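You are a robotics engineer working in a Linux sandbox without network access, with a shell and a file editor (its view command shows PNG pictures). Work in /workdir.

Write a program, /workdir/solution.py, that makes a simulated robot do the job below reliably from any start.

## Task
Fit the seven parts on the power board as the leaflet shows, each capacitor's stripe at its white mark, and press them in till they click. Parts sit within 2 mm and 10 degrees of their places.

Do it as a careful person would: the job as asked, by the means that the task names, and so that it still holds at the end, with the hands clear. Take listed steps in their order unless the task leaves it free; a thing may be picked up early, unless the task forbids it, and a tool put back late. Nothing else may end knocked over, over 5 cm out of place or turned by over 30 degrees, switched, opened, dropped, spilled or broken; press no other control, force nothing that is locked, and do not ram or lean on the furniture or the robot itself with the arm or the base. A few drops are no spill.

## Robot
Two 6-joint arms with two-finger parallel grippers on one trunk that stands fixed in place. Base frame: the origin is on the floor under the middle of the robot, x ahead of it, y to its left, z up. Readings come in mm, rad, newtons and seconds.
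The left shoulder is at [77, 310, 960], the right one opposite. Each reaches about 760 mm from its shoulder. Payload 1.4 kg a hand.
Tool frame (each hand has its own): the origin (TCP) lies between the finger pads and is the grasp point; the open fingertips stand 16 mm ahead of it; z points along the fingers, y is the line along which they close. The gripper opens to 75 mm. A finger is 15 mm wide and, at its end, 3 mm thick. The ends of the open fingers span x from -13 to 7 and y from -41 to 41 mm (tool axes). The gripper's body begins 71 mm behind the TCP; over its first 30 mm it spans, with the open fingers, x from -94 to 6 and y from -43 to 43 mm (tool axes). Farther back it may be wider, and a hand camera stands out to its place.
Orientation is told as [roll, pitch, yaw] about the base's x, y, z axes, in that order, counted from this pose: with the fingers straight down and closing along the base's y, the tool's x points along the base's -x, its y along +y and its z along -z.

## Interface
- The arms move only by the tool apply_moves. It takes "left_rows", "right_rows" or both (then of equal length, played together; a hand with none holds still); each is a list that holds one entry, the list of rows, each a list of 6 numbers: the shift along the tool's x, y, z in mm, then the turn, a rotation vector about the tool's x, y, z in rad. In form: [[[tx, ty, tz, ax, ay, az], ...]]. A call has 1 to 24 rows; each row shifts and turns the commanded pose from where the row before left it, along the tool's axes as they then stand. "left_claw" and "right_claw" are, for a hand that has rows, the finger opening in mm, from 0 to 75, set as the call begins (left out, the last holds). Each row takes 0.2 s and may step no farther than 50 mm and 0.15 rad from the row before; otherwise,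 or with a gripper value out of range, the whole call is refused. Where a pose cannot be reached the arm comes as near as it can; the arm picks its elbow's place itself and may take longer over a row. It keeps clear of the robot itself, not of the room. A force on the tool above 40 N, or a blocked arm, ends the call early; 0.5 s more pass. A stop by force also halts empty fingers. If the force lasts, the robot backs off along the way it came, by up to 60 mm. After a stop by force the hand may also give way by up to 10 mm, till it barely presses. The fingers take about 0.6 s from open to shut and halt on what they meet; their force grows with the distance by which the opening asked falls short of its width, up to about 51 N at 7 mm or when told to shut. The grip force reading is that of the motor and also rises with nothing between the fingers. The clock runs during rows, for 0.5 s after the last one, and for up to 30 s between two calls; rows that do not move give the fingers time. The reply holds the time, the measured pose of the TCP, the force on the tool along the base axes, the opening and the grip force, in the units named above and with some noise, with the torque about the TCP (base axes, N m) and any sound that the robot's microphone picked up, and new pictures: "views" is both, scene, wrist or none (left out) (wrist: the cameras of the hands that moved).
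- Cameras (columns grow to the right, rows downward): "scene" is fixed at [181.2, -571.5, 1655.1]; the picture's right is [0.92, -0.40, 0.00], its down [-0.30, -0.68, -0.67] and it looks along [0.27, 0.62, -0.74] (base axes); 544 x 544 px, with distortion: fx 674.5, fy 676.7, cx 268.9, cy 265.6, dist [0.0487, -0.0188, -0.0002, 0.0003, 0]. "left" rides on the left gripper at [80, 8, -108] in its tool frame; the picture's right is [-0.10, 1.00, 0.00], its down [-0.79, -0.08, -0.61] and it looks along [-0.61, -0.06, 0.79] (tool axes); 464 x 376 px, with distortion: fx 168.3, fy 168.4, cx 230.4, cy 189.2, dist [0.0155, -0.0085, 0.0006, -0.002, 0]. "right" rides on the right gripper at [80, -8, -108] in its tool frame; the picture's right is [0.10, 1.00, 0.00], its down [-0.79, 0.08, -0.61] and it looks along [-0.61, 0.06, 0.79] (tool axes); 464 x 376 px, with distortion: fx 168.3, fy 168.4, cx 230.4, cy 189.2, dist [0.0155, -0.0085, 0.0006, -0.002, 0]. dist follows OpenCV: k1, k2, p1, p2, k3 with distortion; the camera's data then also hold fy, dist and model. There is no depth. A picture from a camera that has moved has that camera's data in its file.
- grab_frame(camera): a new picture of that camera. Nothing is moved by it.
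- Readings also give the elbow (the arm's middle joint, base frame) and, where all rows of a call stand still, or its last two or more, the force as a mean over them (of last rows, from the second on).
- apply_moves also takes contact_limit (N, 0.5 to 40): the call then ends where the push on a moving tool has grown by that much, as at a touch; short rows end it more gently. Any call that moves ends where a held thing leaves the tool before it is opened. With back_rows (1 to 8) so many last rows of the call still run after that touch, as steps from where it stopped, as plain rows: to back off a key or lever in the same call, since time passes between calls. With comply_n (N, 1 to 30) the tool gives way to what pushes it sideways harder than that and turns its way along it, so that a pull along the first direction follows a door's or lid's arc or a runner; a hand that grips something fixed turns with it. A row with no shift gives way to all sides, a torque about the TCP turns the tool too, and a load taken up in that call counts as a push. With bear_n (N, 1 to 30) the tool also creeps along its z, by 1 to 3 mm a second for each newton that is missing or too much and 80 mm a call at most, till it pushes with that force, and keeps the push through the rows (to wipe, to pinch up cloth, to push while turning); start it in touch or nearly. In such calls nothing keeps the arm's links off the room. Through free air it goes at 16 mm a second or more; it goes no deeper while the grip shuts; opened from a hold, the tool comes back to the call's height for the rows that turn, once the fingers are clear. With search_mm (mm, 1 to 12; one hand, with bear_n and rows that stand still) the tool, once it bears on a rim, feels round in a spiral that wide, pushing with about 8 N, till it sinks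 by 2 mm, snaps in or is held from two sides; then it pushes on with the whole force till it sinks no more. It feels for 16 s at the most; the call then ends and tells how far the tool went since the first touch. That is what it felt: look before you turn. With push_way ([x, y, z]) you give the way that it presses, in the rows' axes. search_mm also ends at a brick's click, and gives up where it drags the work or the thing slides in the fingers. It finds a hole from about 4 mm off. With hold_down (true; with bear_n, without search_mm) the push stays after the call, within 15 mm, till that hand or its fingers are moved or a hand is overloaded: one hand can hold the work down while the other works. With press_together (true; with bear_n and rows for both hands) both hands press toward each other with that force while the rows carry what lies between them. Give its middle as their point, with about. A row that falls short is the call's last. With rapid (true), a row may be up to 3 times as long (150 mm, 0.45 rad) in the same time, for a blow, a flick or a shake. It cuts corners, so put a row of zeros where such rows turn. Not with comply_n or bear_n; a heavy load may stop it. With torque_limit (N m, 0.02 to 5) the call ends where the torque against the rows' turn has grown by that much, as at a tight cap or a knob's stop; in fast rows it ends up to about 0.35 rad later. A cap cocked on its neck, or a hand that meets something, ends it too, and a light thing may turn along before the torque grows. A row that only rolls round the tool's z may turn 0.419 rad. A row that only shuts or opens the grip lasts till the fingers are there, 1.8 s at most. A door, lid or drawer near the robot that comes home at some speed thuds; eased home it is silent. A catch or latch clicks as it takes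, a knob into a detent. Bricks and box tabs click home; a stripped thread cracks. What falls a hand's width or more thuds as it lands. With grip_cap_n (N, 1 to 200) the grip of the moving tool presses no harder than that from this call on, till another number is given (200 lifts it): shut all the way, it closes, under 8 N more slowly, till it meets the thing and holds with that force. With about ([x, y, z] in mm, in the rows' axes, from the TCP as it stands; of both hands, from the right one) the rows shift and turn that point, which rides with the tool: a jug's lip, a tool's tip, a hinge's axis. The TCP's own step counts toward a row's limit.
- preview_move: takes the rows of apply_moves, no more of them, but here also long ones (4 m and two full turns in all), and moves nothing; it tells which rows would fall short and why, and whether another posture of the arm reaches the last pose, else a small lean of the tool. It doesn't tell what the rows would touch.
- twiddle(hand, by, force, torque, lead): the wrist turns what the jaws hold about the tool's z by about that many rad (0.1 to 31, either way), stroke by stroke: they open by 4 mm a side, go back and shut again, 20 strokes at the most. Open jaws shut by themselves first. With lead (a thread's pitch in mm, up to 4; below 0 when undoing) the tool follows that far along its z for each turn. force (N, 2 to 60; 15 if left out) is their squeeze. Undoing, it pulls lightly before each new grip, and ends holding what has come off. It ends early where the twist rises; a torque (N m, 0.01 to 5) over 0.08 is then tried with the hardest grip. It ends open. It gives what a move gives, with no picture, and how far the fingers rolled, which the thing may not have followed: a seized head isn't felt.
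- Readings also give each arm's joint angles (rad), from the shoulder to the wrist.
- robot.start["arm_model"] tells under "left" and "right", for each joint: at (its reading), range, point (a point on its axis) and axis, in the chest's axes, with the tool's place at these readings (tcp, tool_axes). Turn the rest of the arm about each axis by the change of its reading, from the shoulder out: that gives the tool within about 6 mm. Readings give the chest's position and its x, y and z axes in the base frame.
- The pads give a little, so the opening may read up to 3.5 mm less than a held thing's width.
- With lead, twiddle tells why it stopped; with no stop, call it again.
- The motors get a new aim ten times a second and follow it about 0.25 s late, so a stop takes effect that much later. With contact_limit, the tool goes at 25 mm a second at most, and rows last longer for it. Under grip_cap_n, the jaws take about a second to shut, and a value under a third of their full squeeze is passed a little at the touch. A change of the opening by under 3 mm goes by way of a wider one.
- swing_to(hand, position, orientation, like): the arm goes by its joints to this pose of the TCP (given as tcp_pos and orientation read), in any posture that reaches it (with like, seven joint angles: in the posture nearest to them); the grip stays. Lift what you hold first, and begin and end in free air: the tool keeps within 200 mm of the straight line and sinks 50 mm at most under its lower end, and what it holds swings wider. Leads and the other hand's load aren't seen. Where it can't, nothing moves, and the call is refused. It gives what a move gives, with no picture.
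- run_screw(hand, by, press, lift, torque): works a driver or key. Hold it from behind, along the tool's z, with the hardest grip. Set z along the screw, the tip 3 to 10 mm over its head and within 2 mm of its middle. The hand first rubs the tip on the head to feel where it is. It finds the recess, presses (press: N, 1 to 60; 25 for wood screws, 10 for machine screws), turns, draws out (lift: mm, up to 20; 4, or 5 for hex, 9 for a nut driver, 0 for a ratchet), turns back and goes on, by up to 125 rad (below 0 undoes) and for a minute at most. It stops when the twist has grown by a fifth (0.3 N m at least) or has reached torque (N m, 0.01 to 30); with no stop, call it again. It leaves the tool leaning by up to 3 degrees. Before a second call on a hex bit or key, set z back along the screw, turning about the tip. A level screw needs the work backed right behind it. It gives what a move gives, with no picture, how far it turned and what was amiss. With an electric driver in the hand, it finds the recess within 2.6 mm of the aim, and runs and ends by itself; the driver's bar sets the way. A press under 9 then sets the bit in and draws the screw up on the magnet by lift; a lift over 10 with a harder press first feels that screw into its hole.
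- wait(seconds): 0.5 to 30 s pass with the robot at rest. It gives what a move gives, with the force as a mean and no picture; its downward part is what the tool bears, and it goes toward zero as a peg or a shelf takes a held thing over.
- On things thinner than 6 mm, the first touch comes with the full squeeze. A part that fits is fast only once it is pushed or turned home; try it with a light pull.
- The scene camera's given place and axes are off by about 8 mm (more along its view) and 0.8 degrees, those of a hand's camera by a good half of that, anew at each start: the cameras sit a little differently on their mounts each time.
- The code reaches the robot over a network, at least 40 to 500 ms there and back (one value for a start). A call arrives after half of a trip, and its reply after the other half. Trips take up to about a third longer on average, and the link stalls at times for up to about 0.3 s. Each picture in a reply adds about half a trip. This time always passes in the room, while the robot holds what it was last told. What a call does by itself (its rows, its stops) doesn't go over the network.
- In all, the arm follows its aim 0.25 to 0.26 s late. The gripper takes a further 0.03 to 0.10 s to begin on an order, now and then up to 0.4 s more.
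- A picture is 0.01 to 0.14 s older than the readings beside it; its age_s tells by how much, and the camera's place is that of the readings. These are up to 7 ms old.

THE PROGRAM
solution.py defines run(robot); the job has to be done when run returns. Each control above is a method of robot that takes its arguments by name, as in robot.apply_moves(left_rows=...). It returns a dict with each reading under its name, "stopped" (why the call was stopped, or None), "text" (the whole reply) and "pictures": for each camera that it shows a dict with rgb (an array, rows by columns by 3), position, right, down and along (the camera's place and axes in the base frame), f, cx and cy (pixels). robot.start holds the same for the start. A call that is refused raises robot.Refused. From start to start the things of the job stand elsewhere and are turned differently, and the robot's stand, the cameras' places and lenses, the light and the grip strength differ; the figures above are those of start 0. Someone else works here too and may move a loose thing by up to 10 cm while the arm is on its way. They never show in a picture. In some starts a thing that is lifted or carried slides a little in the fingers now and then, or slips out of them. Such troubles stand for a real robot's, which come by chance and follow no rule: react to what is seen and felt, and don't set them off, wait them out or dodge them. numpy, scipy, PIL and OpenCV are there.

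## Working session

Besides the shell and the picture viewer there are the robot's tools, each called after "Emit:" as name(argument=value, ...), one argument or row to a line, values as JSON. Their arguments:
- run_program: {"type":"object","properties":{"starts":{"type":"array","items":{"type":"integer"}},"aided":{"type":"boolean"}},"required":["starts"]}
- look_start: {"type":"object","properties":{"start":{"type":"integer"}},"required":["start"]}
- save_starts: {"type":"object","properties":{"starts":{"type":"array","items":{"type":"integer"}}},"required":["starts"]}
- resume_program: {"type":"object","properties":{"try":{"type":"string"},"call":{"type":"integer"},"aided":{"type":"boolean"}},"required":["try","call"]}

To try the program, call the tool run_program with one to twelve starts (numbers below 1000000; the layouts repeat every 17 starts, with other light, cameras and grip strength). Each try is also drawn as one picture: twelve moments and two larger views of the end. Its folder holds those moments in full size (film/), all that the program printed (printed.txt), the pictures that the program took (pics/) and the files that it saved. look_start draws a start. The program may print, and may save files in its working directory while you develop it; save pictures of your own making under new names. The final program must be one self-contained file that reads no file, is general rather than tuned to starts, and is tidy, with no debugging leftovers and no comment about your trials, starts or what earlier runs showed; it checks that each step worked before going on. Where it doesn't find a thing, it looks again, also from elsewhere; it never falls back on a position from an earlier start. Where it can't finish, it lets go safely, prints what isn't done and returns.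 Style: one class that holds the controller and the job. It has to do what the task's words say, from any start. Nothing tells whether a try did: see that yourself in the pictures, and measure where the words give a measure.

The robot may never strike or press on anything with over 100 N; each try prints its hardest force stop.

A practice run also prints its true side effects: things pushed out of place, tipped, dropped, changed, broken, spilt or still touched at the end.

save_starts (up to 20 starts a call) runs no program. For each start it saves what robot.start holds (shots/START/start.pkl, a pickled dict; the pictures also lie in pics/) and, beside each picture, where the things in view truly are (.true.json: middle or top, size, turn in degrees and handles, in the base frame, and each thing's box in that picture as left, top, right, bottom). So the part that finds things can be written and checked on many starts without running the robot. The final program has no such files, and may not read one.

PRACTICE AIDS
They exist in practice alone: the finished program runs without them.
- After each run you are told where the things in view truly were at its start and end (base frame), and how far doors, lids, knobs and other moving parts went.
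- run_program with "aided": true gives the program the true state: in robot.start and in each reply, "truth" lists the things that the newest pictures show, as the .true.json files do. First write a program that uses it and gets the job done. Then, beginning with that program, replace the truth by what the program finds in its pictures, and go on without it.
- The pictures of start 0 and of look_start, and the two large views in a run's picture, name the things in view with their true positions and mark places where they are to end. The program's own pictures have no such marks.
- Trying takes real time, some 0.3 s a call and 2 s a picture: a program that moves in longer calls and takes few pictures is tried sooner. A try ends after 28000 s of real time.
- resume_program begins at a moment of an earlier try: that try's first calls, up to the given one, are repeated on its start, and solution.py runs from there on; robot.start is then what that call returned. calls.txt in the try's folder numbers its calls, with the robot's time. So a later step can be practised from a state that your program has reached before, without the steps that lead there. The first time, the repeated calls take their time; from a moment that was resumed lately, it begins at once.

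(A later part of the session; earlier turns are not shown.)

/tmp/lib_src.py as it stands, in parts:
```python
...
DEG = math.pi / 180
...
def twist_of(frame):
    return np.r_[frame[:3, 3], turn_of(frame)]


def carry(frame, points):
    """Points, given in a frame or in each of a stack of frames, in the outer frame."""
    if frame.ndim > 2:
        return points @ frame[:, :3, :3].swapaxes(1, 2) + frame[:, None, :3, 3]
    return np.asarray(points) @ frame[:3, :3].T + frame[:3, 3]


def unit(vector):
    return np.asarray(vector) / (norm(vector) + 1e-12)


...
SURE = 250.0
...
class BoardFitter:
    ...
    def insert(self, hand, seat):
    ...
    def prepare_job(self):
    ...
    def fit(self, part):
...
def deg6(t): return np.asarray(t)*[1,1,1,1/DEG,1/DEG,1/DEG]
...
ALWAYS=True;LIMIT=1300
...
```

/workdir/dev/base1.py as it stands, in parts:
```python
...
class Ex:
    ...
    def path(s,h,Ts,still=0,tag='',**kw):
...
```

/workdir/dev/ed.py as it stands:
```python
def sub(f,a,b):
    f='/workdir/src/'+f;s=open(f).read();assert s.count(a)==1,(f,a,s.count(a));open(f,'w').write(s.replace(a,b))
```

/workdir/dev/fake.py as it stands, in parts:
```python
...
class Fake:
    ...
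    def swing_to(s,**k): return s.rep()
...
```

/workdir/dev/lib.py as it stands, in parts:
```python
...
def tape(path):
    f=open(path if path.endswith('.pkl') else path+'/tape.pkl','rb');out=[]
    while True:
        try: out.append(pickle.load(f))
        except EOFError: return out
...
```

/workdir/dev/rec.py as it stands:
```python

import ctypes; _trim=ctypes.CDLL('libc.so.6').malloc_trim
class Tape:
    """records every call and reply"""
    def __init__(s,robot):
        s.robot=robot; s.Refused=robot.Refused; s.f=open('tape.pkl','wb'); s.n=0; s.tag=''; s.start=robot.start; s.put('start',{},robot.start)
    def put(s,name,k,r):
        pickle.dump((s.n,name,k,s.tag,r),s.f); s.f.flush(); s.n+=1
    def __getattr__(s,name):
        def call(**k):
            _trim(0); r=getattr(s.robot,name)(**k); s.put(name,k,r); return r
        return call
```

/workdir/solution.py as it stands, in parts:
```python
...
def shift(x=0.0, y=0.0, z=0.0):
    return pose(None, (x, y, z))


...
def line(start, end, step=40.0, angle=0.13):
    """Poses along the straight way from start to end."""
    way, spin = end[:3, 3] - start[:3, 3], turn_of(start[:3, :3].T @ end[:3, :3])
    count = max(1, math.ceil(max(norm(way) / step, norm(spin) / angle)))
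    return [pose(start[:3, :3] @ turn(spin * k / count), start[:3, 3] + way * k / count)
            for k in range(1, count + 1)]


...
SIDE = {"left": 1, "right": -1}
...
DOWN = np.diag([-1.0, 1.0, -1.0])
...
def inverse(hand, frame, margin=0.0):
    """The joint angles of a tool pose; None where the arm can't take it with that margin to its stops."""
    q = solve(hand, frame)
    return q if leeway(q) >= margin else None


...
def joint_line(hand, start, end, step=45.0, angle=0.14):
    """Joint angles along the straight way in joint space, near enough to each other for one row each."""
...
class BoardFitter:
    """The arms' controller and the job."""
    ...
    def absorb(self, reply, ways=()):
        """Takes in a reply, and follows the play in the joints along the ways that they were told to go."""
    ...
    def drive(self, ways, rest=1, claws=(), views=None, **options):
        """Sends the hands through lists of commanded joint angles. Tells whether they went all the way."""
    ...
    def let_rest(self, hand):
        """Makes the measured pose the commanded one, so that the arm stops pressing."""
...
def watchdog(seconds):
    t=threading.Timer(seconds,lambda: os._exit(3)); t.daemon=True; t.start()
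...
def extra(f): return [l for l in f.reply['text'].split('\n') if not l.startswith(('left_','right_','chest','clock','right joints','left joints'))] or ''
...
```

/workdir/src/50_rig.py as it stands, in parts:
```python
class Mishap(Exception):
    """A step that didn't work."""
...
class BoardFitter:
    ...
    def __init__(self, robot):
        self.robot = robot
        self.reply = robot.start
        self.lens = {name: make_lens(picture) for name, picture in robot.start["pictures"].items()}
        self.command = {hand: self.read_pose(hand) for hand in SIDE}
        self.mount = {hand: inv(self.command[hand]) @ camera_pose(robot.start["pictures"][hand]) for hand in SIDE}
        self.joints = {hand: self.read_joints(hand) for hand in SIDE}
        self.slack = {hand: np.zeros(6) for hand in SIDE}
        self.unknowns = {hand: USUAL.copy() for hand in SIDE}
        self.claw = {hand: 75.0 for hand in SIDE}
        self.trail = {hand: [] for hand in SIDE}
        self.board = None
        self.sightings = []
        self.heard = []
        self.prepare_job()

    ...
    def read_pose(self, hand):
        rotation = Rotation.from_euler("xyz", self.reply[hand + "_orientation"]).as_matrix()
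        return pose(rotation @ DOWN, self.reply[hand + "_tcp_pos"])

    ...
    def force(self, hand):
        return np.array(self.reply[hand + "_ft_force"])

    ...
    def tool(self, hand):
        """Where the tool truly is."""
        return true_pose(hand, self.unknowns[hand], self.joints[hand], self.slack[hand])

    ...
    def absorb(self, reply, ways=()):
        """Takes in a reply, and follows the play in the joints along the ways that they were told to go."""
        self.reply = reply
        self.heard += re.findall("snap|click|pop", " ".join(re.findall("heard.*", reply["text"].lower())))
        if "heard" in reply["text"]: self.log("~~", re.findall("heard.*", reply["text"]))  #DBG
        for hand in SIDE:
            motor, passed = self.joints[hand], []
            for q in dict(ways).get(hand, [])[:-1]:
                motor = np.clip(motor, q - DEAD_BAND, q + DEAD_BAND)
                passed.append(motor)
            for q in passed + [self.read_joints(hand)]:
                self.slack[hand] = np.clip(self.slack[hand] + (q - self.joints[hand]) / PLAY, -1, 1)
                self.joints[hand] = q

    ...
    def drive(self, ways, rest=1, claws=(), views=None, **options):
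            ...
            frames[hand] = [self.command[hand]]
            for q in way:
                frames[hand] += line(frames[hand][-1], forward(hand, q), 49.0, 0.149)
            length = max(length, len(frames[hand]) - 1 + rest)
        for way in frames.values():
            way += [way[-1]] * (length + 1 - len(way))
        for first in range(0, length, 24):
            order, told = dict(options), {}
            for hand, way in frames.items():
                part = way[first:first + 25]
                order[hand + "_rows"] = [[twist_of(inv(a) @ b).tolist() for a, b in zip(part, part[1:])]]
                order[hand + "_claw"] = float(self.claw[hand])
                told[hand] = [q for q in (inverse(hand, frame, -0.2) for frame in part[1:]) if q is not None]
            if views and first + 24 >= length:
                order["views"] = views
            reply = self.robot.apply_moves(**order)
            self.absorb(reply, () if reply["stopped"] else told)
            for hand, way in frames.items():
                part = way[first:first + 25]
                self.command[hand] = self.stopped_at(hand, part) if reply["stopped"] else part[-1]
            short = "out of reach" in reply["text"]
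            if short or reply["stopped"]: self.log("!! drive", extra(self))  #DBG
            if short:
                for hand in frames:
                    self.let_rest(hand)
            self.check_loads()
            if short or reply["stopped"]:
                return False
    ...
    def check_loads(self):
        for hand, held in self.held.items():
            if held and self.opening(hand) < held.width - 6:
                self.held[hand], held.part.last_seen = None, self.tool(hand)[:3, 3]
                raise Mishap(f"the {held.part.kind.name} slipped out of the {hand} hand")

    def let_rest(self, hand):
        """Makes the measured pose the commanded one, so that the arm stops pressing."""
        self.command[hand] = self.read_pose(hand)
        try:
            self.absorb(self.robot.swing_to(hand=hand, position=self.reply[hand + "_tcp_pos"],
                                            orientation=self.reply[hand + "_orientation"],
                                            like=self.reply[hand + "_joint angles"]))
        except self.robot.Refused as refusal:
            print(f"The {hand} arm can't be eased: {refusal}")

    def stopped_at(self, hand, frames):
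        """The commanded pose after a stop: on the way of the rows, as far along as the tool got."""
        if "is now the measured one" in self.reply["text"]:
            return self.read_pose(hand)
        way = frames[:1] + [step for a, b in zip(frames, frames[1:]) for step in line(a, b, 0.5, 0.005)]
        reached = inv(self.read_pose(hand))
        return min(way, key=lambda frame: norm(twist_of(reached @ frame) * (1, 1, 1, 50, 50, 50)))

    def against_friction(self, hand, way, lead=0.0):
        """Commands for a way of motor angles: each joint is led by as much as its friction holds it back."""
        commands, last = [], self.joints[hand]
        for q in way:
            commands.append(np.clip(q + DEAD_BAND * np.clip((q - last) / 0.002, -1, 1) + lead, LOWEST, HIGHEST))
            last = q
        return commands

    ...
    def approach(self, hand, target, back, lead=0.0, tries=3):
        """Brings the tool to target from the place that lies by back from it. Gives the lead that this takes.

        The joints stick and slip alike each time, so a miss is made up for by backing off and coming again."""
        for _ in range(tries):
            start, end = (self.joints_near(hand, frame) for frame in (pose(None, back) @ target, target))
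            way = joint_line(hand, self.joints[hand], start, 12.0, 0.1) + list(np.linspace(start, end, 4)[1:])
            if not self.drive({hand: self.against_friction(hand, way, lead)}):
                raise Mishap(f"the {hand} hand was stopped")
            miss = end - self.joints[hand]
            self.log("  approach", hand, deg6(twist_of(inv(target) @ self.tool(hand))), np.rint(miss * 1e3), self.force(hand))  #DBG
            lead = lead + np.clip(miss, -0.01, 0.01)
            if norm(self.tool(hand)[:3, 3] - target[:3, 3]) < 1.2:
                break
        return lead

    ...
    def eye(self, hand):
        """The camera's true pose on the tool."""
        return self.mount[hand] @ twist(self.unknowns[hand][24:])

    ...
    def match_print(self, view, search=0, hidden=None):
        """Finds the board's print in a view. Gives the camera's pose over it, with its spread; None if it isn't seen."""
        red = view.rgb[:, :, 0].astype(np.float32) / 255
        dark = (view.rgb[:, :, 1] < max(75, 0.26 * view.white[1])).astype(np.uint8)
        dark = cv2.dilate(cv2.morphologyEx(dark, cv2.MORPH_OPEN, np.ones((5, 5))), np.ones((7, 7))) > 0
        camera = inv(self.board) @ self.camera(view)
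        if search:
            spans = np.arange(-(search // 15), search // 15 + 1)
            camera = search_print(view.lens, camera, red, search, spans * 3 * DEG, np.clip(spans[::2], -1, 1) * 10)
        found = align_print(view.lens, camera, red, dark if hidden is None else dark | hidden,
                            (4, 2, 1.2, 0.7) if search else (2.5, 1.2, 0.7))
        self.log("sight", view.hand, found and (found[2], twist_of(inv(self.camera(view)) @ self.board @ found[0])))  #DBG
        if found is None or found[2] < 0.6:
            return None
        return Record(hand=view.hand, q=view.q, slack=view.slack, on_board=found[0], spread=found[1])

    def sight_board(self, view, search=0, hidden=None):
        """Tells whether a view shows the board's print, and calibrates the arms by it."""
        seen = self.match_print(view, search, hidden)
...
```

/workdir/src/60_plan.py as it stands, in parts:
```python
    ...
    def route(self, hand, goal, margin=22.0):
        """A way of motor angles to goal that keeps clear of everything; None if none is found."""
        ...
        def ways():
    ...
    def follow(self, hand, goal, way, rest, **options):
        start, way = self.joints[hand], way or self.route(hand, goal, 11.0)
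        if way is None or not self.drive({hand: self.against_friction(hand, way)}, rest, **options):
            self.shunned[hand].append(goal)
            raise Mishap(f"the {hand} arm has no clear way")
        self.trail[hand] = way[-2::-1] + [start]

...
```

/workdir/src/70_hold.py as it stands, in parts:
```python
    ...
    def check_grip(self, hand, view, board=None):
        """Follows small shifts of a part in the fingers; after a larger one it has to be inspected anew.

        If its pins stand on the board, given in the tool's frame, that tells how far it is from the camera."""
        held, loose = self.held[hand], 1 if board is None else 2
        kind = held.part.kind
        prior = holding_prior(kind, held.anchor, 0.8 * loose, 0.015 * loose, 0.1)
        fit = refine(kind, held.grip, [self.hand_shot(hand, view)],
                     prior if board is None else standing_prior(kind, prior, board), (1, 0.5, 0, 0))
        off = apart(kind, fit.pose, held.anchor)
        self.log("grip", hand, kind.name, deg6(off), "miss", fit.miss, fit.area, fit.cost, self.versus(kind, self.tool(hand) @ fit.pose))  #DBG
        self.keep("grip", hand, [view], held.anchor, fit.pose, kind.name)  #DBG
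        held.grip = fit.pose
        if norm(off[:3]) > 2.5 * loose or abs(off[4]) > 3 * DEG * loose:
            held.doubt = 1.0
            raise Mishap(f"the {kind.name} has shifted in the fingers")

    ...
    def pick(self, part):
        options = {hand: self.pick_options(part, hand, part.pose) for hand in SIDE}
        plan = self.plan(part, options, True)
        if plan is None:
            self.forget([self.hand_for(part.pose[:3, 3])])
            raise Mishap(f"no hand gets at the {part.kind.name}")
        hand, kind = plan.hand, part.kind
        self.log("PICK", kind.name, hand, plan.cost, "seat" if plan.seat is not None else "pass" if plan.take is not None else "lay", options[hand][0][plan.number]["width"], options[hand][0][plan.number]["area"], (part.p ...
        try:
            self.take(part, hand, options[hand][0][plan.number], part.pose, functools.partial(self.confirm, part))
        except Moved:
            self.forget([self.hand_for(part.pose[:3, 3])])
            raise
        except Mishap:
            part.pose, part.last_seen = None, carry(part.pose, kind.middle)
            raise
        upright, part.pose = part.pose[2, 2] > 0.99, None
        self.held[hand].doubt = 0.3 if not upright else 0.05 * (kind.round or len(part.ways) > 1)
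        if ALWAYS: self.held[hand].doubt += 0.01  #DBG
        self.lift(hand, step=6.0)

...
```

```bash
cd /workdir; ls runs/003_start0 runs/012_start201; python3 - <<'E'
import pickle
for d in ('003_start0','012_start201'):
    try: f=open(f'runs/{d}/tape.pkl','rb')
    except Exception as e: print(e); continue
    n=0
    while True:
        try: r=pickle.load(f)
        except EOFError: break
        if r[1] in('preview_move','swing_to'):
            n+=1
            if n<7: print(d,r[0],r[1],r[2],{k:(v if k!='text' else v[-900:]) for k,v in r[-1].items() if not k.startswith(('left_','right_','chest'))} if isinstance(r[-1],dict) else r[-1])
E
cut -c1-260 runs/012_start201/printed.txt | head -40
```

```text
runs/003_start0:
calls.txt
film.png
log.pkl
printed.txt
solution.py

runs/012_start201:
calls.txt
film.png
out.txt
prev.pkl
printed.txt
solution.py
tape.pkl
[Errno 2] No such file or directory: 'runs/003_start0/tape.pkl'
012_start201 5 preview_move {'right_rows': [[[-135.5993522772302, 476.34896801558875, 147.8305928069541, 0.8447281081078977, -1.1367100594303032, -0.7955450806433713]]]} {'stopped': None, 'text': 'every row is in reach', 'every row is in reach': '', 'truth': [{'name': 'barrel jack', 'centre': [605.0, -231.0, 779.0], 'size': [22.0, 13.0, 16.0], 'yaw': -110.0, 'tilt': 0, 'foot_top_z': [771.0, 787.0]}, {'name': 'ring choke', 'centre': [248.0, 264.0, 782.0], 'size': [22.0, 14.0, 29.0], 'yaw': -1.0, 'tilt': 95, 'foot_top_z': [774.0, 791.0]}, {'name': 'small capacitor', 'centre': [454.0, -161.0, 782.0], 'size': [13.0, 13.0, 26.0], 'yaw': -48.0, 'tilt': 90, 'foot_top_z': [775.0, 790.0]}, {'name': 'small capacitor', 'centre': [541.0, -152.0, 766.0], 'size': [13.0, 13.0, 26.0], 'yaw': -60.0, 'tilt': 90, 'foot_top_z': [759.0, 774.0]}, {'name': 'transformer',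 'centre': [324.0, 237.0, 786.0], 'size': [30.0, 26.0, 30.0], 'yaw': -106.0, 'tilt': 0, 'foot_top_z': [771.0, 801.0]}, {'name': 'heat sink', 'centre': [368.0, 157.0, 768.0], 'size': [24.0, 15.0, 32.0], 'yaw': 76.0, 'tilt': 108, 'foot_top_z': [756.0, 780.0]}, {'name': 'large capacitor', 'centre': [557.0, -224.0, 787.0], 'size': [22.0, 22.0, 36.0], 'yaw': -1.0, 'tilt': 90, 'foot_top_z': [774.0, 800.0]}, {'name': 'left parts block', 'centre': [324.0, 237.0, 768.0], 'size': [56.0, 200.0, 16.0], 'yaw': -106.0, 'tilt': 0, 'foot_top_z': [760.0, 776.0]}, {'name': 'right parts block', 'centre': [536.0, -207.0, 768.0], 'size': [56.0, 200.0, 16.0], 'yaw': -110.0, 'tilt': 0, 'foot_top_z': [760.0, 776.0]}, {'name': 'power board leaflet', 'centre': [597.0, 110.0, 893.0], 'size': [420.0, 193.0, 265.0], 'yaw': -74.0, 'tilt': 0, 'foot_top_z': [760.0, 1025.0]}], 'pictures': {}}
012_start201 6 preview_move {'right_rows': [[[-132.04621997579034, 603.9830823872526, -86.14255064302381, -1.3132399277737956, -0.09481974183259917, 0.17346571938865318]]]} {'stopped': None, 'text': 'every row is in reach', 'every row is in reach': '', 'truth': [{'name': 'barrel jack', 'centre': [605.0, -231.0, 779.0], 'size': [22.0, 13.0, 16.0], 'yaw': -110.0, 'tilt': 0, 'foot_top_z': [771.0, 787.0]}, {'name': 'ring choke', 'centre': [248.0, 264.0, 782.0], 'size': [22.0, 14.0, 29.0], 'yaw': -1.0, 'tilt': 95, 'foot_top_z': [774.0, 791.0]}, {'name': 'small capacitor', 'centre': [454.0, -161.0, 782.0], 'size': [13.0, 13.0, 26.0], 'yaw': -48.0, 'tilt': 90, 'foot_top_z': [775.0, 790.0]}, {'name': 'small capacitor', 'centre': [541.0, -152.0, 766.0], 'size': [13.0, 13.0, 26.0], 'yaw': -60.0, 'tilt': 90, 'foot_top_z': [759.0, 774.0]}, {'name': 'transformer', 'centre': [324.0, 237.0, 786.0], 'size': [30.0, 26.0, 30.0], 'yaw':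 -106.0, 'tilt': 0, 'foot_top_z': [771.0, 801.0]}, {'name': 'heat sink', 'centre': [368.0, 157.0, 768.0], 'size': [24.0, 15.0, 32.0], 'yaw': 76.0, 'tilt': 108, 'foot_top_z': [756.0, 780.0]}, {'name': 'large capacitor', 'centre': [557.0, -224.0, 787.0], 'size': [22.0, 22.0, 36.0], 'yaw': -1.0, 'tilt': 90, 'foot_top_z': [774.0, 800.0]}, {'name': 'left parts block', 'centre': [324.0, 237.0, 768.0], 'size': [56.0, 200.0, 16.0], 'yaw': -106.0, 'tilt': 0, 'foot_top_z': [760.0, 776.0]}, {'name': 'right parts block', 'centre': [536.0, -207.0, 768.0], 'size': [56.0, 200.0, 16.0], 'yaw': -110.0, 'tilt': 0, 'foot_top_z': [760.0, 776.0]}, {'name': 'power board leaflet', 'centre': [597.0, 110.0, 893.0], 'size': [420.0, 193.0, 265.0], 'yaw': -74.0, 'tilt': 0, 'foot_top_z': [760.0, 1025.0]}], 'pictures': {}}
012_start201 7 preview_move {'right_rows': [[[-142.07521966367267, 558.4985626489504, -17.57796550160299, -0.5046890744506929, -1.7855718116741248, -1.5172695760636272]]]} {'stopped': None, 'text': 'every row is in reach', 'every row is in reach': '', 'truth': [{'name': 'barrel jack', 'centre': [605.0, -231.0, 779.0], 'size': [22.0, 13.0, 16.0], 'yaw': -110.0, 'tilt': 0, 'foot_top_z': [771.0, 787.0]}, {'name': 'ring choke', 'centre': [248.0, 264.0, 782.0], 'size': [22.0, 14.0, 29.0], 'yaw': -1.0, 'tilt': 95, 'foot_top_z': [774.0, 791.0]}, {'name': 'small capacitor', 'centre': [454.0, -161.0, 782.0], 'size': [13.0, 13.0, 26.0], 'yaw': -48.0, 'tilt': 90, 'foot_top_z': [775.0, 790.0]}, {'name': 'small capacitor', 'centre': [541.0, -152.0, 766.0], 'size': [13.0, 13.0, 26.0], 'yaw': -60.0, 'tilt': 90, 'foot_top_z': [759.0, 774.0]}, {'name': 'transformer', 'centre': [324.0, 237.0, 786.0], 'size': [30.0, 26.0, 30.0], 'yaw': -106.0, 'tilt': 0, 'foot_top_z': [771.0, 801.0]}, {'name': 'heat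 sink', 'centre': [368.0, 157.0, 768.0], 'size': [24.0, 15.0, 32.0], 'yaw': 76.0, 'tilt': 108, 'foot_top_z': [756.0, 780.0]}, {'name': 'large capacitor', 'centre': [557.0, -224.0, 787.0], 'size': [22.0, 22.0, 36.0], 'yaw': -1.0, 'tilt': 90, 'foot_top_z': [774.0, 800.0]}, {'name': 'left parts block', 'centre': [324.0, 237.0, 768.0], 'size': [56.0, 200.0, 16.0], 'yaw': -106.0, 'tilt': 0, 'foot_top_z': [760.0, 776.0]}, {'name': 'right parts block', 'centre': [536.0, -207.0, 768.0], 'size': [56.0, 200.0, 16.0], 'yaw': -110.0, 'tilt': 0, 'foot_top_z': [760.0, 776.0]}, {'name': 'power board leaflet', 'centre': [597.0, 110.0, 893.0], 'size': [420.0, 193.0, 265.0], 'yaw': -74.0, 'tilt': 0, 'foot_top_z': [760.0, 1025.0]}], 'pictures': {}}
012_start201 8 preview_move {'right_rows': [[[39.63806501454775, 591.5579355661015, 65.19709075818628, -0.9974818284188193, -1.751186985563751, -2.0853370965351496]]]} {'stopped': None, 'text': 'every row is in reach', 'every row is in reach': '', 'truth': [{'name': 'barrel jack', 'centre': [605.0, -231.0, 779.0], 'size': [22.0, 13.0, 16.0], 'yaw': -110.0, 'tilt': 0, 'foot_top_z': [771.0, 787.0]}, {'name': 'ring choke', 'centre': [248.0, 264.0, 782.0], 'size': [22.0, 14.0, 29.0], 'yaw': -1.0, 'tilt': 95, 'foot_top_z': [774.0, 791.0]}, {'name': 'small capacitor', 'centre': [454.0, -161.0, 782.0], 'size': [13.0, 13.0, 26.0], 'yaw': -48.0, 'tilt': 90, 'foot_top_z': [775.0, 790.0]}, {'name': 'small capacitor', 'centre': [541.0, -152.0, 766.0], 'size': [13.0, 13.0, 26.0], 'yaw': -60.0, 'tilt': 90, 'foot_top_z': [759.0, 774.0]}, {'name': 'transformer', 'centre': [324.0, 237.0, 786.0], 'size': [30.0, 26.0, 30.0], 'yaw': -106.0, 'tilt': 0, 'foot_top_z': [771.0, 801.0]}, {'name': 'heat sink', 'centre': [368.0, 157.0, 768.0], 'size': [24.0, 15.0, 32.0], 'yaw':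 76.0, 'tilt': 108, 'foot_top_z': [756.0, 780.0]}, {'name': 'large capacitor', 'centre': [557.0, -224.0, 787.0], 'size': [22.0, 22.0, 36.0], 'yaw': -1.0, 'tilt': 90, 'foot_top_z': [774.0, 800.0]}, {'name': 'left parts block', 'centre': [324.0, 237.0, 768.0], 'size': [56.0, 200.0, 16.0], 'yaw': -106.0, 'tilt': 0, 'foot_top_z': [760.0, 776.0]}, {'name': 'right parts block', 'centre': [536.0, -207.0, 768.0], 'size': [56.0, 200.0, 16.0], 'yaw': -110.0, 'tilt': 0, 'foot_top_z': [760.0, 776.0]}, {'name': 'power board leaflet', 'centre': [597.0, 110.0, 893.0], 'size': [420.0, 193.0, 265.0], 'yaw': -74.0, 'tilt': 0, 'foot_top_z': [760.0, 1025.0]}], 'pictures': {}}
012_start201 9 preview_move {'right_rows': [[[2.6874768851401996, 493.63338985929533, -86.63139396903705, -0.9696391442211779, -0.050719154273647246, -1.1965037339346893]]]} {'stopped': None, 'text': 'every row is in reach', 'every row is in reach': '', 'truth': [{'name': 'barrel jack', 'centre': [605.0, -231.0, 779.0], 'size': [22.0, 13.0, 16.0], 'yaw': -110.0, 'tilt': 0, 'foot_top_z': [771.0, 787.0]}, {'name': 'ring choke', 'centre': [248.0, 264.0, 782.0], 'size': [22.0, 14.0, 29.0], 'yaw': -1.0, 'tilt': 95, 'foot_top_z': [774.0, 791.0]}, {'name': 'small capacitor', 'centre': [454.0, -161.0, 782.0], 'size': [13.0, 13.0, 26.0], 'yaw': -48.0, 'tilt': 90, 'foot_top_z': [775.0, 790.0]}, {'name': 'small capacitor', 'centre': [541.0, -152.0, 766.0], 'size': [13.0, 13.0, 26.0], 'yaw': -60.0, 'tilt': 90, 'foot_top_z': [759.0, 774.0]}, {'name': 'transformer', 'centre': [324.0, 237.0, 786.0], 'size': [30.0, 26.0, 30.0], 'yaw': -106.0, 'tilt': 0, 'foot_top_z': [771.0, 801.0]}, {'name': 'heat sink', 'centre': [368.0, 157.0, 768.0], 'size': [24.0, 15.0, 32.0], 'yaw': 76.0, 'tilt': 108, 'foot_top_z': [756.0, 780.0]}, {'name': 'large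 capacitor', 'centre': [557.0, -224.0, 787.0], 'size': [22.0, 22.0, 36.0], 'yaw': -1.0, 'tilt': 90, 'foot_top_z': [774.0, 800.0]}, {'name': 'left parts block', 'centre': [324.0, 237.0, 768.0], 'size': [56.0, 200.0, 16.0], 'yaw': -106.0, 'tilt': 0, 'foot_top_z': [760.0, 776.0]}, {'name': 'right parts block', 'centre': [536.0, -207.0, 768.0], 'size': [56.0, 200.0, 16.0], 'yaw': -110.0, 'tilt': 0, 'foot_top_z': [760.0, 776.0]}, {'name': 'power board leaflet', 'centre': [597.0, 110.0, 893.0], 'size': [420.0, 193.0, 265.0], 'yaw': -74.0, 'tilt': 0, 'foot_top_z': [760.0, 1025.0]}], 'pictures': {}}
012_start201 10 preview_move {'right_rows': [[[9.733596230938929, 517.5578318119382, -39.47570984968422, -1.3565982989191825, -0.23011573188828868, -1.6109549032080879]]]} {'stopped': None, 'text': 'every row is in reach', 'every row is in reach': '', 'truth': [{'name': 'barrel jack', 'centre': [605.0, -231.0, 779.0], 'size': [22.0, 13.0, 16.0], 'yaw': -110.0, 'tilt': 0, 'foot_top_z': [771.0, 787.0]}, {'name': 'ring choke', 'centre': [248.0, 264.0, 782.0], 'size': [22.0, 14.0, 29.0], 'yaw': -1.0, 'tilt': 95, 'foot_top_z': [774.0, 791.0]}, {'name': 'small capacitor', 'centre': [454.0, -161.0, 782.0], 'size': [13.0, 13.0, 26.0], 'yaw': -48.0, 'tilt': 90, 'foot_top_z': [775.0, 790.0]}, {'name': 'small capacitor', 'centre': [541.0, -152.0, 766.0], 'size': [13.0, 13.0, 26.0], 'yaw': -60.0, 'tilt': 90, 'foot_top_z': [759.0, 774.0]}, {'name': 'transformer', 'centre': [324.0, 237.0, 786.0], 'size': [30.0, 26.0, 30.0], 'yaw': -106.0, 'tilt': 0, 'foot_top_z': [771.0, 801.0]}, {'name': 'heat sink', 'centre': [368.0, 157.0, 768.0], 'size': [24.0, 15.0, 32.0], 'yaw': 76.0, 'tilt': 108, 'foot_top_z': [756.0, 780.0]}, {'name': 'large capacitor', 'centre': [557.0, -224.0, 787.0], 'size': [22.0, 22.0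, 36.0], 'yaw': -1.0, 'tilt': 90, 'foot_top_z': [774.0, 800.0]}, {'name': 'left parts block', 'centre': [324.0, 237.0, 768.0], 'size': [56.0, 200.0, 16.0], 'yaw': -106.0, 'tilt': 0, 'foot_top_z': [760.0, 776.0]}, {'name': 'right parts block', 'centre': [536.0, -207.0, 768.0], 'size': [56.0, 200.0, 16.0], 'yaw': -110.0, 'tilt': 0, 'foot_top_z': [760.0, 776.0]}, {'name': 'power board leaflet', 'centre': [597.0, 110.0, 893.0], 'size': [420.0, 193.0, 265.0], 'yaw': -74.0, 'tilt': 0, 'foot_top_z': [760.0, 1025.0]}], 'pictures': {}}
```

```bash
cd /workdir; cp solution.py /tmp/solution_017.py; cat dev/build.py; cat > dev/p10.py <<'E'

def run(robot):
    watchdog(300)
    f=BoardFitter(robot)
    Q={h:f.rest_joints[h] for h in SIDE}
    def go(): f.drive({h:joint_line(h,f.joints[h],Q[h]) for h in SIDE},2)
    def probe(tag):
        r=[]
        for s in (1,-1):
            f.drive({h:[Q[h]+s*0.03*k for k in (0.5,1,1,0.7,0.4,0.2,0.1,0)] for h in SIDE},2); r.append(dict(f.joints))
        print(tag,*[(h,np.rint(1e3*((r[0][h]+r[1][h])/2-Q[h]))) for h in SIDE])
    go(); probe('start'); probe('again')
    for k in range(2):
        t=f.reply['clock']; f.let_rest('right'); print(f.reply['clock']-t,extra(f)); probe('swing right')
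    f.let_rest('left'); probe('swing left')
    def bump():
        fr=f.command['right']
        way=[inverse('right',x) for x in line(fr,shift(z=-215)@fr,15)]
        print(f.drive({'right':way},contact_limit=4),extra(f))
    bump(); go(); probe('stop')
    bump()
    for h in SIDE: f.let_rest(h)
    print(extra(f))
    go(); probe('stop+rest')
    for h in SIDE:
        fr=f.command[h]
        f.absorb(robot.swing_to(hand=h,position=fr[:3,3].tolist(),orientation=Rotation.from_matrix(fr[:3,:3]@DOWN).as_euler('xyz').tolist(),like=f.reply[h+'_joint angles']))
    probe('swing cmd both')
E
python3 dev/build.py dev dev/p10.py && python3 -c "import solution"
```

```text
"""build.py dev <script>  |  build.py final"""
import sys,glob,re
src=''.join(open(f).read() for f in sorted(glob.glob('/workdir/src/*.py')))
if sys.argv[1]=='final':
    src=''.join(l for l in src.splitlines(True) if '#DBG' not in l)
else:
    src+=open('/workdir/dev/dbg.py').read()+open('/workdir/dev/rec.py').read()+open(sys.argv[2]).read()
compile(src,'solution.py','exec'); open('/workdir/solution.py','w').write(src); print(len(src.splitlines()),'lines')
2723 lines
```

Emit:
run_program(
  starts=[16],
  aided=true,
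)

```text
start 16: the program ran to its end; ended at 79 s after 30 calls; force stops 0; side effects: none; picture: runs/019_start16/film.png
truly, at the start (base frame, mm): barrel jack middle [494.0, -244.0, 779.0], turned -76.0 degrees; ring choke middle [507.0, 200.0, 786.0], turned -84.0 degrees; small capacitor middle [351.0, -279.0, 785.0], turned -76.0 degrees; small capacitor middle [394.0, -268.0, 785.0], turned 14.0 degrees; transformer middle [562.0, 205.0, 786.0], turned -84.0 degrees; heat sink middle [621.0, 211.0, 788.0], turned -84.0 degrees; large capacitor middle [443.0, -256.0, 790.0], turned -166.0 degrees; right parts block middle [423.0, -261.0, 768.0], turned -76.0 degrees; left parts block middle [562.0, 205.0, 768.0], turned -84.0 degrees
truly, at the end (base frame, mm): barrel jack middle [494.0, -244.0, 779.0], turned -76.0 degrees; ring choke middle [507.0, 200.0, 786.0], turned -84.0 degrees; small capacitor middle [351.0, -279.0, 785.0], turned -76.0 degrees; small capacitor middle [394.0, -268.0, 785.0], turned 14.0 degrees; transformer middle [562.0, 205.0, 786.0], turned -84.0 degrees; heat sink middle [621.0, 211.0, 788.0], turned -84.0 degrees; large capacitor middle [443.0, -256.0, 790.0], turned -166.0 degrees; right parts block middle [423.0, -261.0, 768.0], turned -76.0 degrees; left parts block middle [562.0, 205.0, 768.0], turned -84.0 degrees
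start ('left', array([-1.,  0.,  3., -1., -2.,  1.])) ('right', array([-0.,  1.,  1., -1., -1.,  3.]))
again ('left', array([ 3.,  3., -0.,  2., -0.,  1.])) ('right', array([-3.,  3.,  3., -2.,  2.,  6.]))
1.0 
swing right ('left', array([ 3.,  0.,  2., -1., -5., -1.])) ('right', array([ 4.,  1.,  1., -3., -1., -2.]))
1.0 
swing right ('left', array([-2.,  2.,  6., -3., -0.,  1.])) ('right', array([-1.,  2.,  1.,  2., -0.,  1.]))
swing left ('left', array([ 0.,  4., -1.,  2., -1., -2.])) ('right', array([-5.,  5., -2., -0., -1.,  2.]))
False 
stop ('left', array([ 3.,  1., -2.,  1., -1.,  1.])) ('right', array([-2.,  3., -2.,  1., -1.,  1.]))
False 

stop+rest ('left', array([-1.,  0.,  3., -2.,  0.,  0.])) ('right', array([ 2.,  1.,  4., -3.,  0., -3.]))
swing cmd both ('left', array([-0., -0., -0.,  4., -0., -2.])) ('right', array([-1., -1.,  3., -4., -0.,  4.]))
```

```bash
cd /workdir; cut -c1-400 runs/019_start16/out.txt; grep -n 'approach left' runs/017_start1765/out.txt | head -8 | cut -c1-150;  grep -n 'approach left' runs/017_start1755/out.txt | head -8 | cut -c1-150; grep -n 'approach right' runs/017_start1760/out.txt | cut -c1-150 | tail -12
```

```text
43 !! drive ["right hand out of reach, approached as far as the arm can: row 13 (row 13: the arm would meet the robot's body; short by 5.0 mm and 0.0 rad)"]
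60 !! drive ["right hand out of reach, approached as far as the arm can: row 13 (row 13: the arm would meet the robot's body; short by 5.0 mm and 0.0 rad)"]
111:552   approach left [ 6.27 -4.65  3.19 -0.44  0.52  0.75] [ 22.   0.  22.   5.   1. -20.] [0.3 0.1 0.2]
112:554   approach left [ 1.71 -0.99  2.06 -0.24  0.5   0.17] [ 10.  -8.   4.  14.   7. -11.] [0.3 0.1 0.6]
114:557   approach left [-0.55 -0.27 -0.76 -0.   -0.09  0.09] [ -4.  -0.   3. -10.   0.  10.] [0.3 0.6 0.4]
210:811   approach left [-4.48 -9.18 -2.59  0.87 -0.64  0.92] [20. -2. 18. -2. 15. -5.] [0.2 0.2 0.4]
211:813   approach left [-0.77 -5.69 -2.9   0.51 -0.21  0.63] [14.  6.  7. -8.  9. -3.] [-0.3  0.  -0.5]
212:814   approach left [ 0.02 -2.22 -0.74  0.01 -0.19  0.34] [ 8.  4. -1.  1.  0. -2.] [0.8 0.8 6.2]
217:846   approach left [-1.57 -7.76 -4.76  0.7  -0.62  0.82] [16.  6. 14. -7. 16. -1.] [-0.2  0.2  0.3]
218:848   approach left [-1.   -4.85 -1.73  0.33 -0.31  0.51] [11.  1.  7. -2.  9. -1.] [-0.3 -0.1  0.1]
67:339   approach left [-2.86 -5.11  3.54  0.41 -0.3  -0.05] [ 10.  -6.  -3.  12.   9. -11.] [1.  0.6 0.7]
68:341   approach left [-0.97 -0.66  0.5   0.3  -0.06  0.3 ] [ 1. -4.  5. -2.  5.  4.] [ 0.2 -0.2  0.4]
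70:344   approach left [ 0.65 -0.29 -0.24  0.03  0.33 -0.03] [ 1. -2.  4. -7. -2. -1.] [-0.2  1.   0.7]
181:995   approach left [-0.82 -2.16  5.5  -0.44 -0.05  0.07] [ 16. -12.  -1.  30.   7. -20.] [ 1.7  0.9 -0.1]
182:997   approach left [-0.03 -1.14  2.02  0.37 -0.01  0.7 ] [  6.   6. -10.  38.   1. -21.] [0.9 2.  0. ]
184:999   approach left [ 0.7  -3.82 -0.36  0.62  0.01  0.79] [ -1.  -3.   3.  28.  -3. -11.] [0.9 0.8 0.4]
185:1001   approach left [ 0.77 -0.99  0.5   0.38  0.12  0.61] [  2.   6.  -6.  28.   1. -16.] [ 1.   0.3 -0.4]
186:1003   approach left [ 1.01 -1.71 -0.72  0.06 -0.09  0.95] [-2. -9. 14. -8. -2. 21.] [ 1.1  0.4 -0.8]
186:867   approach right [ 2.57  0.21  0.11 -0.1   0.19  0.21] [ 5. -4.  1. -1.  3. -4.] [ 0.1 -0.6 -0.5]
187:869   approach right [-0.33 -0.27 -0.88  0.14 -0.02 -0.07] [ 1.  3. -1.  0. -0. -1.] [ 0.1 -0.1 -0.3]
192:903   approach right [ 3.09  5.78  2.45 -1.04  0.56  0.17] [  4.  -2. -11.  -7.   3.   2.] [0.2 0.  0.9]
193:905   approach right [ 0.37  0.56  0.51  0.06 -0.17 -0.04] [ 1.  3. -6.  6. -3. -3.] [0.  0.7 0.5]
195:907   approach right [ 0.23  1.04  0.22  0.11 -0.16 -0.05] [ 1.  6. -9.  7. -2. -1.] [-0.7 -1.1  0. ]
277:1317   approach right [-0.57 -1.97 -2.7  -0.04  0.16  0.01] [  3.  -9.  28. -20.   2.   2.] [-0.7  0.6  0.2]
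278:1319   approach right [-1.3  -0.67  1.66  0.08 -0.11  0.06] [-1. -4.  2.  4. -2.  3.] [ 1.1  1.1 -0.3]
280:1322   approach right [-1.64 -1.61 -5.67  0.25 -0.24 -0.01] [ -2.   4.  16. -15.  -4.   2.] [-0.1 -0.6  0.9]
281:1323   approach right [ 0.4  -0.26 -1.08  0.13 -0.13 -0.16] [ 2.  4. -3.  2. -2. -5.] [-0.2 -0.1  0.4]
284:1336   approach right [ 1.25 -0.59  1.14 -0.4   0.01  0.23] [ 1. -7.  8. -7. -3. -1.] [ 0.4 -0.1  0. ]
285:1338   approach right [ 0.43  0.46  0.13  0.02 -0.14  0.22] [ 2.  3. -5.  4. -2.  2.] [ 1.  -0.4  0.3]
286:1340   approach right [ 0.06 -0.97 -1.25  0.22 -0.16  0.15] [ 1.  3.  1.  1. -1.  0.] [-0.7  1.   4.2]
```

```bash
cd /workdir; cat > /tmp/e1.py <<'E'
import sys; sys.path.insert(0,'/workdir/dev')
from ed import sub
R='50_rig.py'
sub(R,'''        self.heard = []
        self.prepare_job()''','''        self.adrift = set()
        self.heard, self.clicks = [], 0
        self.prepare_job()''')
sub(R,'''        """Takes in a reply, and follows the play in the joints along the ways that they were told to go."""
        self.reply = reply
        self.heard += re.findall("snap|click|pop", " ".join(re.findall("heard.*", reply["text"].lower())))
''','''        """Takes in a reply: counts the parts that snap in or pop out, and follows the play in the joints along their ways."""
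        self.reply = reply
        sounds = re.findall("snap|click|pop", " ".join(re.findall("heard.*", reply["text"].lower())))
        self.heard += sounds
        self.clicks += len(sounds) - 2 * sounds.count("pop")
''')
sub(R,'''            for hand, way in frames.items():
                part = way[first:first + 25]
                self.command[hand] = self.stopped_at(hand, part) if reply["stopped"] else part[-1]
            short = "out of reach" in reply["text"]
            if short or reply["stopped"]: self.log("!! drive", extra(self))  #DBG
            if short:
                for hand in frames:
                    self.let_rest(hand)
            self.check_loads()
            if short or reply["stopped"]:
                return False
''','''            self.command.update({hand: way[first:first + 25][-1] for hand, way in frames.items()})
            cut_short = reply["stopped"] or "out of reach" in reply["text"]
            if cut_short:
                self.log("!! drive", extra(self))  #DBG
                self.adrift = set(SIDE)
                self.anchor()
            self.check_loads()
            if cut_short:
                return False
''')
s=open('/workdir/src/'+R).read()
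a=s.index('    def let_rest('); b=s.index('    def against_friction(')
s=s[:a]+'''    def anchor(self):
        """After a stop it isn't known what the arms are told: tells them to stand where they are."""
        for hand in sorted(self.adrift):
            self.command[hand] = self.read_pose(hand)
            with contextlib.suppress(self.robot.Refused):
                self.absorb(self.robot.swing_to(hand=hand, position=self.reply[hand + "_tcp_pos"],
                                                orientation=self.reply[hand + "_orientation"],
                                                like=self.reply[hand + "_joint angles"]))
                self.adrift.remove(hand)
            self.log("anchor", hand, self.adrift, deg6(twist_of(inv(self.command[hand]) @ self.read_pose(hand))), extra(self))  #DBG

'''+s[b:]
open('/workdir/src/'+R,'w').write(s)
sub('60_plan.py','''        start, way = self.joints[hand], way or self.route(hand, goal, 11.0)
''','''        self.anchor()
        start, way = self.joints[hand], way or self.route(hand, goal, 11.0)
''')
sub(R,'''            if not self.drive({hand: self.against_friction(hand, way, lead)}):
                raise Mishap(f"the {hand} hand was stopped")
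            miss = end - self.joints[hand]
''','''            went = self.drive({hand: self.against_friction(hand, way, lead)})
            miss, off = end - self.joints[hand], norm(self.tool(hand)[:3, 3] - target[:3, 3])
''')
sub(R,'''            lead = lead + np.clip(miss, -0.01, 0.01)
            if norm(self.tool(hand)[:3, 3] - target[:3, 3]) < 1.2:
''','''            if not went or off > 5 and norm(self.force(hand)) > 8:
                self.shunned[hand].append(end)
                raise Mishap(f"the {hand} hand has met something")
            lead = lead + np.clip(miss, -0.01, 0.01)
            if off < 1.2:
''')
sub(R,'''        if found is None or found[2] < 0.6:
            return None
''','''        if found is None or found[2] < 0.6:
            return None
        off = twist_of(inv(camera) @ found[0])
        if not search and (norm(off[:3]) > 6 or norm(off[3:]) > 2.5 * DEG):
            return None
''')
H='70_hold.py'
sub(H,'''        held.grip = fit.pose
        if norm(off[:3]) > 2.5 * loose or abs(off[4]) > 3 * DEG * loose:
''','''        held.grip, ray = fit.pose, unit(carry(held.anchor, kind.middle) - self.eye(hand)[:3, 3])
        if max(norm(np.cross(off[:3], ray)) / 2.5, abs(off[:3] @ ray) / 4.5, abs(off[4]) / (3.5 * DEG)) > loose:
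''')
sub(H,'''        self.held[hand].doubt = 0.3 if not upright else 0.05 * (kind.round or len(part.ways) > 1)
        if ALWAYS: self.held[hand].doubt += 0.01  #DBG
''','''        self.held[hand].doubt = 0.05 * any(kind.round or way.cost < SURE / 3 for way in part.ways[1:]) if upright else 0.3
''')
E
python3 /tmp/e1.py; cat src/30_parts.py | sed -n 60,160p; grep -h 'approach' runs/017*/out.txt | python3 -c "
import sys,re,numpy as np
for l in sys.stdin:
    a,b,c=[np.array(x.split(),float) for x in re.findall(r'\[(.*?)\]',l)]
    if np.linalg.norm(c)>6: print(l.strip()[:150])"
```

```text
        surface = box_points(body.half, 5.5)
        if body.axis is not None:
            across = [k for k in range(3) if k != body.axis]
            surface[:, across] /= np.maximum(norm(surface[:, across], axis=1) / body.half[across[0]], 1)[:, None]
        points.append(surface + body.middle)
    points = np.vstack(points)
    low, high = points[len(tips):].min(0), points[len(tips):].max(0)
    middle = (low + high) / 2
    materials = ["white" if face >= STRIPE else solid.material for solid in solids for face in range(FACES)]
    shades = [MATERIALS[material] for material in materials]
    return Record(name=name, solids=solids, tips=tips, bodies=bodies, points=points, half_turn=half_turn,
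                  pinches=pinches, twins=twins,
                  middle=middle, half=(high - low) / 2, height=high[2], radius=norm(points - middle, axis=1).max(),
                  round=len(bodies) == 1 and bodies[0].axis is not None, rests=resting_ways(points, middle),
                  materials=np.array([list(MATERIALS).index(material) for material in materials]),
                  colours=np.array([colour for colour, _, _ in shades]),
                  spreads=np.array([(light, hue, hue * 0.6) for _, light, hue in shades]))


def capacitor(name, material, radius, height, pitch):
    can = rod(material, 2, (0, 0, height / 2), radius, height, stripe=31.5 * DEG)
    return make_kind(name, [can, rod("metal", 2, (0, 0, height - 0.4), 0.7 * radius, 1.0)],
                     [(0, -pitch / 2), (0, pitch / 2)], [can], [pinch(0, (-radius, radius), ((-2, 2), (0, height)))],
                     flips(can.middle, (0, 180, 0), *((0, 0, spin) for spin in range(60, 360, 60))))


def barrel_jack():
    body, nose = slab("black", (-11, 7), (-6.4, 6.4), (0, 11)), rod("metal", 0, (9, 0, 5.9), 4.5, 4)
    solids = [body, nose, rod("black", 0, (10.6, 0, 5.9), 2.75, 1.0), slab("metal", (-8.5, -6.2), (-6.6, 6.6), (3.1, 11.2)),
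              slab("metal", (-0.5, 3.5), (-1, 1), (10, 11.1))]
    pins = [(-7.4, 0), (2.6, 0), (-2.4, -4.5)]
    return make_kind("barrel jack", solids, pins, [body, nose],
                     [pinch(0, (-11, 11), ((-3, 3), (2, 10))), pinch(1, (-6.5, 6.5), ((-11, 7), (0, 11))),
                      pinch(2, (-PIN_LENGTH, 11), *(((x - 1.5, x + 1.4), (y - 1.5, y + 1.4)) for x, y in pins), force=12)],
                     flips((0, 0, 5.7), (90, 0, 0), (180, 0, 0), (270, 0, 0), (0, 0, 180)))


def ring_choke():
    base = slab("black", (-11, 11), (-7, 7), (0, 3))
    solids = [base]
    for angle in np.arange(14) * 360 / 14:
        wound = abs(math.sin(angle * DEG)) > 0.3
        x, z = 7.1 * math.sin(angle * DEG), 13.6 + 7.1 * math.cos(angle * DEG)
        solids.append(rod("copper" if wound else "green", 1, (x, 0, z), 3.1, 8 if wound else 5.8))
    return make_kind("ring choke", solids, [(-7.5, 0), (7.5, 0)], [base, rod("copper", 1, (0, 0, 13.6), 10.4, 10)],
                     [pinch(0, (-10.7, 10.7), ((-5, 5), (11.3, 15.3)), ((-7, 7), (0, 3))),
                      pinch(1, (-5, 5), ((-7, 7), (6, 21)))], flips((0, 0, 12), (0, 180, 0)), half_turn=True)


def transformer():
    base, core = slab("black", (-13, 13), (-13, 13), (0, 3.9)), slab("black", (-14.9, 14.9), (-5.9, 5.9), (3.9, 25.1))
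    winding = slab("yellow", (-9.6, 9.6), (-11.2, 11.2), (5.5, 21.2))
    solids = [base, core, winding, slab("yellow", (-15.1, 15.1), (-4.3, 4.3), (5.8, 25.3)),
              rod("red", 2, (0, -8.2, 21.3), 2.3, 0.8)]
    return make_kind("transformer", solids, [(-4, 10), (4, 10), (-9, -10), (9, -10)], [base, core, winding],
                     [pinch(0, (-15, 15), ((-6, 6), (4, 25))), pinch(1, (-11.5, 11.5), ((-9, 9), (6, 21)))],
                     flips((0, 0, 12), (0, 0, 180)))


def heat_sink():
    chip = slab("black", (-5.1, 5.1), (-7.3, -2.6), (0, 13.5))
    solids = [slab("metal", (-12, 12), (-2.6, 0.5), (0, 27.3)), chip, slab("metal", (-5.1, 5.1), (-3.6, -2.6), (13.5, 20.4)),
              rod("black", 1, (0, -4.7, 17.1), 2.55, 2)]
    solids += [slab("metal", (x - 0.7, x + 0.7), (0.5, 7.4), (0, 27.3)) for x in np.linspace(-11.3, 11.3, 6)]
    pins = [(-9, -1.2), (9, -1.2), (0, -5.7)]
    return make_kind("heat sink", solids, pins, [slab("metal", (-12, 12), (-2.6, 7.4), (0, 27.3)), chip],
                     [pinch(0, (-12, 12), ((-2.7, 7.3), (0, 27))), pinch(1, (-7.5, 7.5), ((-5, 5), (0, 13))),
                      pinch(2, (-PIN_LENGTH, 27), *(((x - 2, x + 1.9), (y - 1.5, y + 1.4)) for x, y in pins), force=15)],
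                     flips((0, 2.4, 13.5), (180, 0, 0), (0, 180, 0), (0, 0, 180)))


JACK, CHOKE, TRANSFORMER, HEAT_SINK = barrel_jack(), ring_choke(), transformer(), heat_sink()
SMALL_CAP = capacitor("small capacitor", "blue", 6.5, 21.2, 5)
LARGE_CAP = capacitor("large capacitor", "black", 11, 31.5, 10)
# The leaflet's steps: what goes where on the board.
LEAFLET = [(JACK, (52.4, -28)), (CHOKE, (-43, -26)), (SMALL_CAP, (44, 29)), (SMALL_CAP, (44, 2)),
           (TRANSFORMER, (0, 20)), (HEAT_SINK, (3, -26.3)), (LARGE_CAP, (-44, 20))]


def part_distance(kind, points):
    """Distance of points, given in the part's frame, from its body."""
    nearest = np.inf
    for body in kind.bodies:
        local, half = points - body.middle, body.half
        if body.axis is not None:
            across = [k for k in range(3) if k != body.axis]
            local = np.stack([norm(local[..., across], axis=-1), local[..., body.axis]], -1)
            half = half[[across[0], body.axis]]
        nearest = np.minimum(nearest, box_distance(local, half))
    return nearest


def grown(kind, margin):
    """A part's bodies with a margin all round."""
    return [Record(axis=body.axis, middle=body.middle, half=body.half + margin, stripe=0) for body in kind.bodies]


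def fixture(frame, half):
    return Record(pose=frame, back=inv(frame), half=np.array(half, float))


854   approach right [-2.49 -0.28 -5.66  0.09 -0.21 -0.04] [ -0.  11.   8. -21.   3.   0.] [-0.8  2.5  8.8]
1333   approach left [-4.49 -0.71 -4.94  0.07 -0.66 -0.19] [  1.  15.   9. -11.  -2.  -3.] [ 0.3 -0.3  7.3]
329   approach left [ 0.19 -4.13 -1.71  1.08 -0.02  0.1 ] [  2.  -2.  10. -28.  -3.  -4.] [-1.9 -0.5  5.8]Traceback (most recent call last):
  File "<string>", line 4, in <module>
    a,b,c=[np.array(x.split(),float) for x in re.findall(r'\[(.*?)\]',l)]
           ~~~~~~~~^^^^^^^^^^^^^^^^^
ValueError: could not convert string to float: '"left'
```

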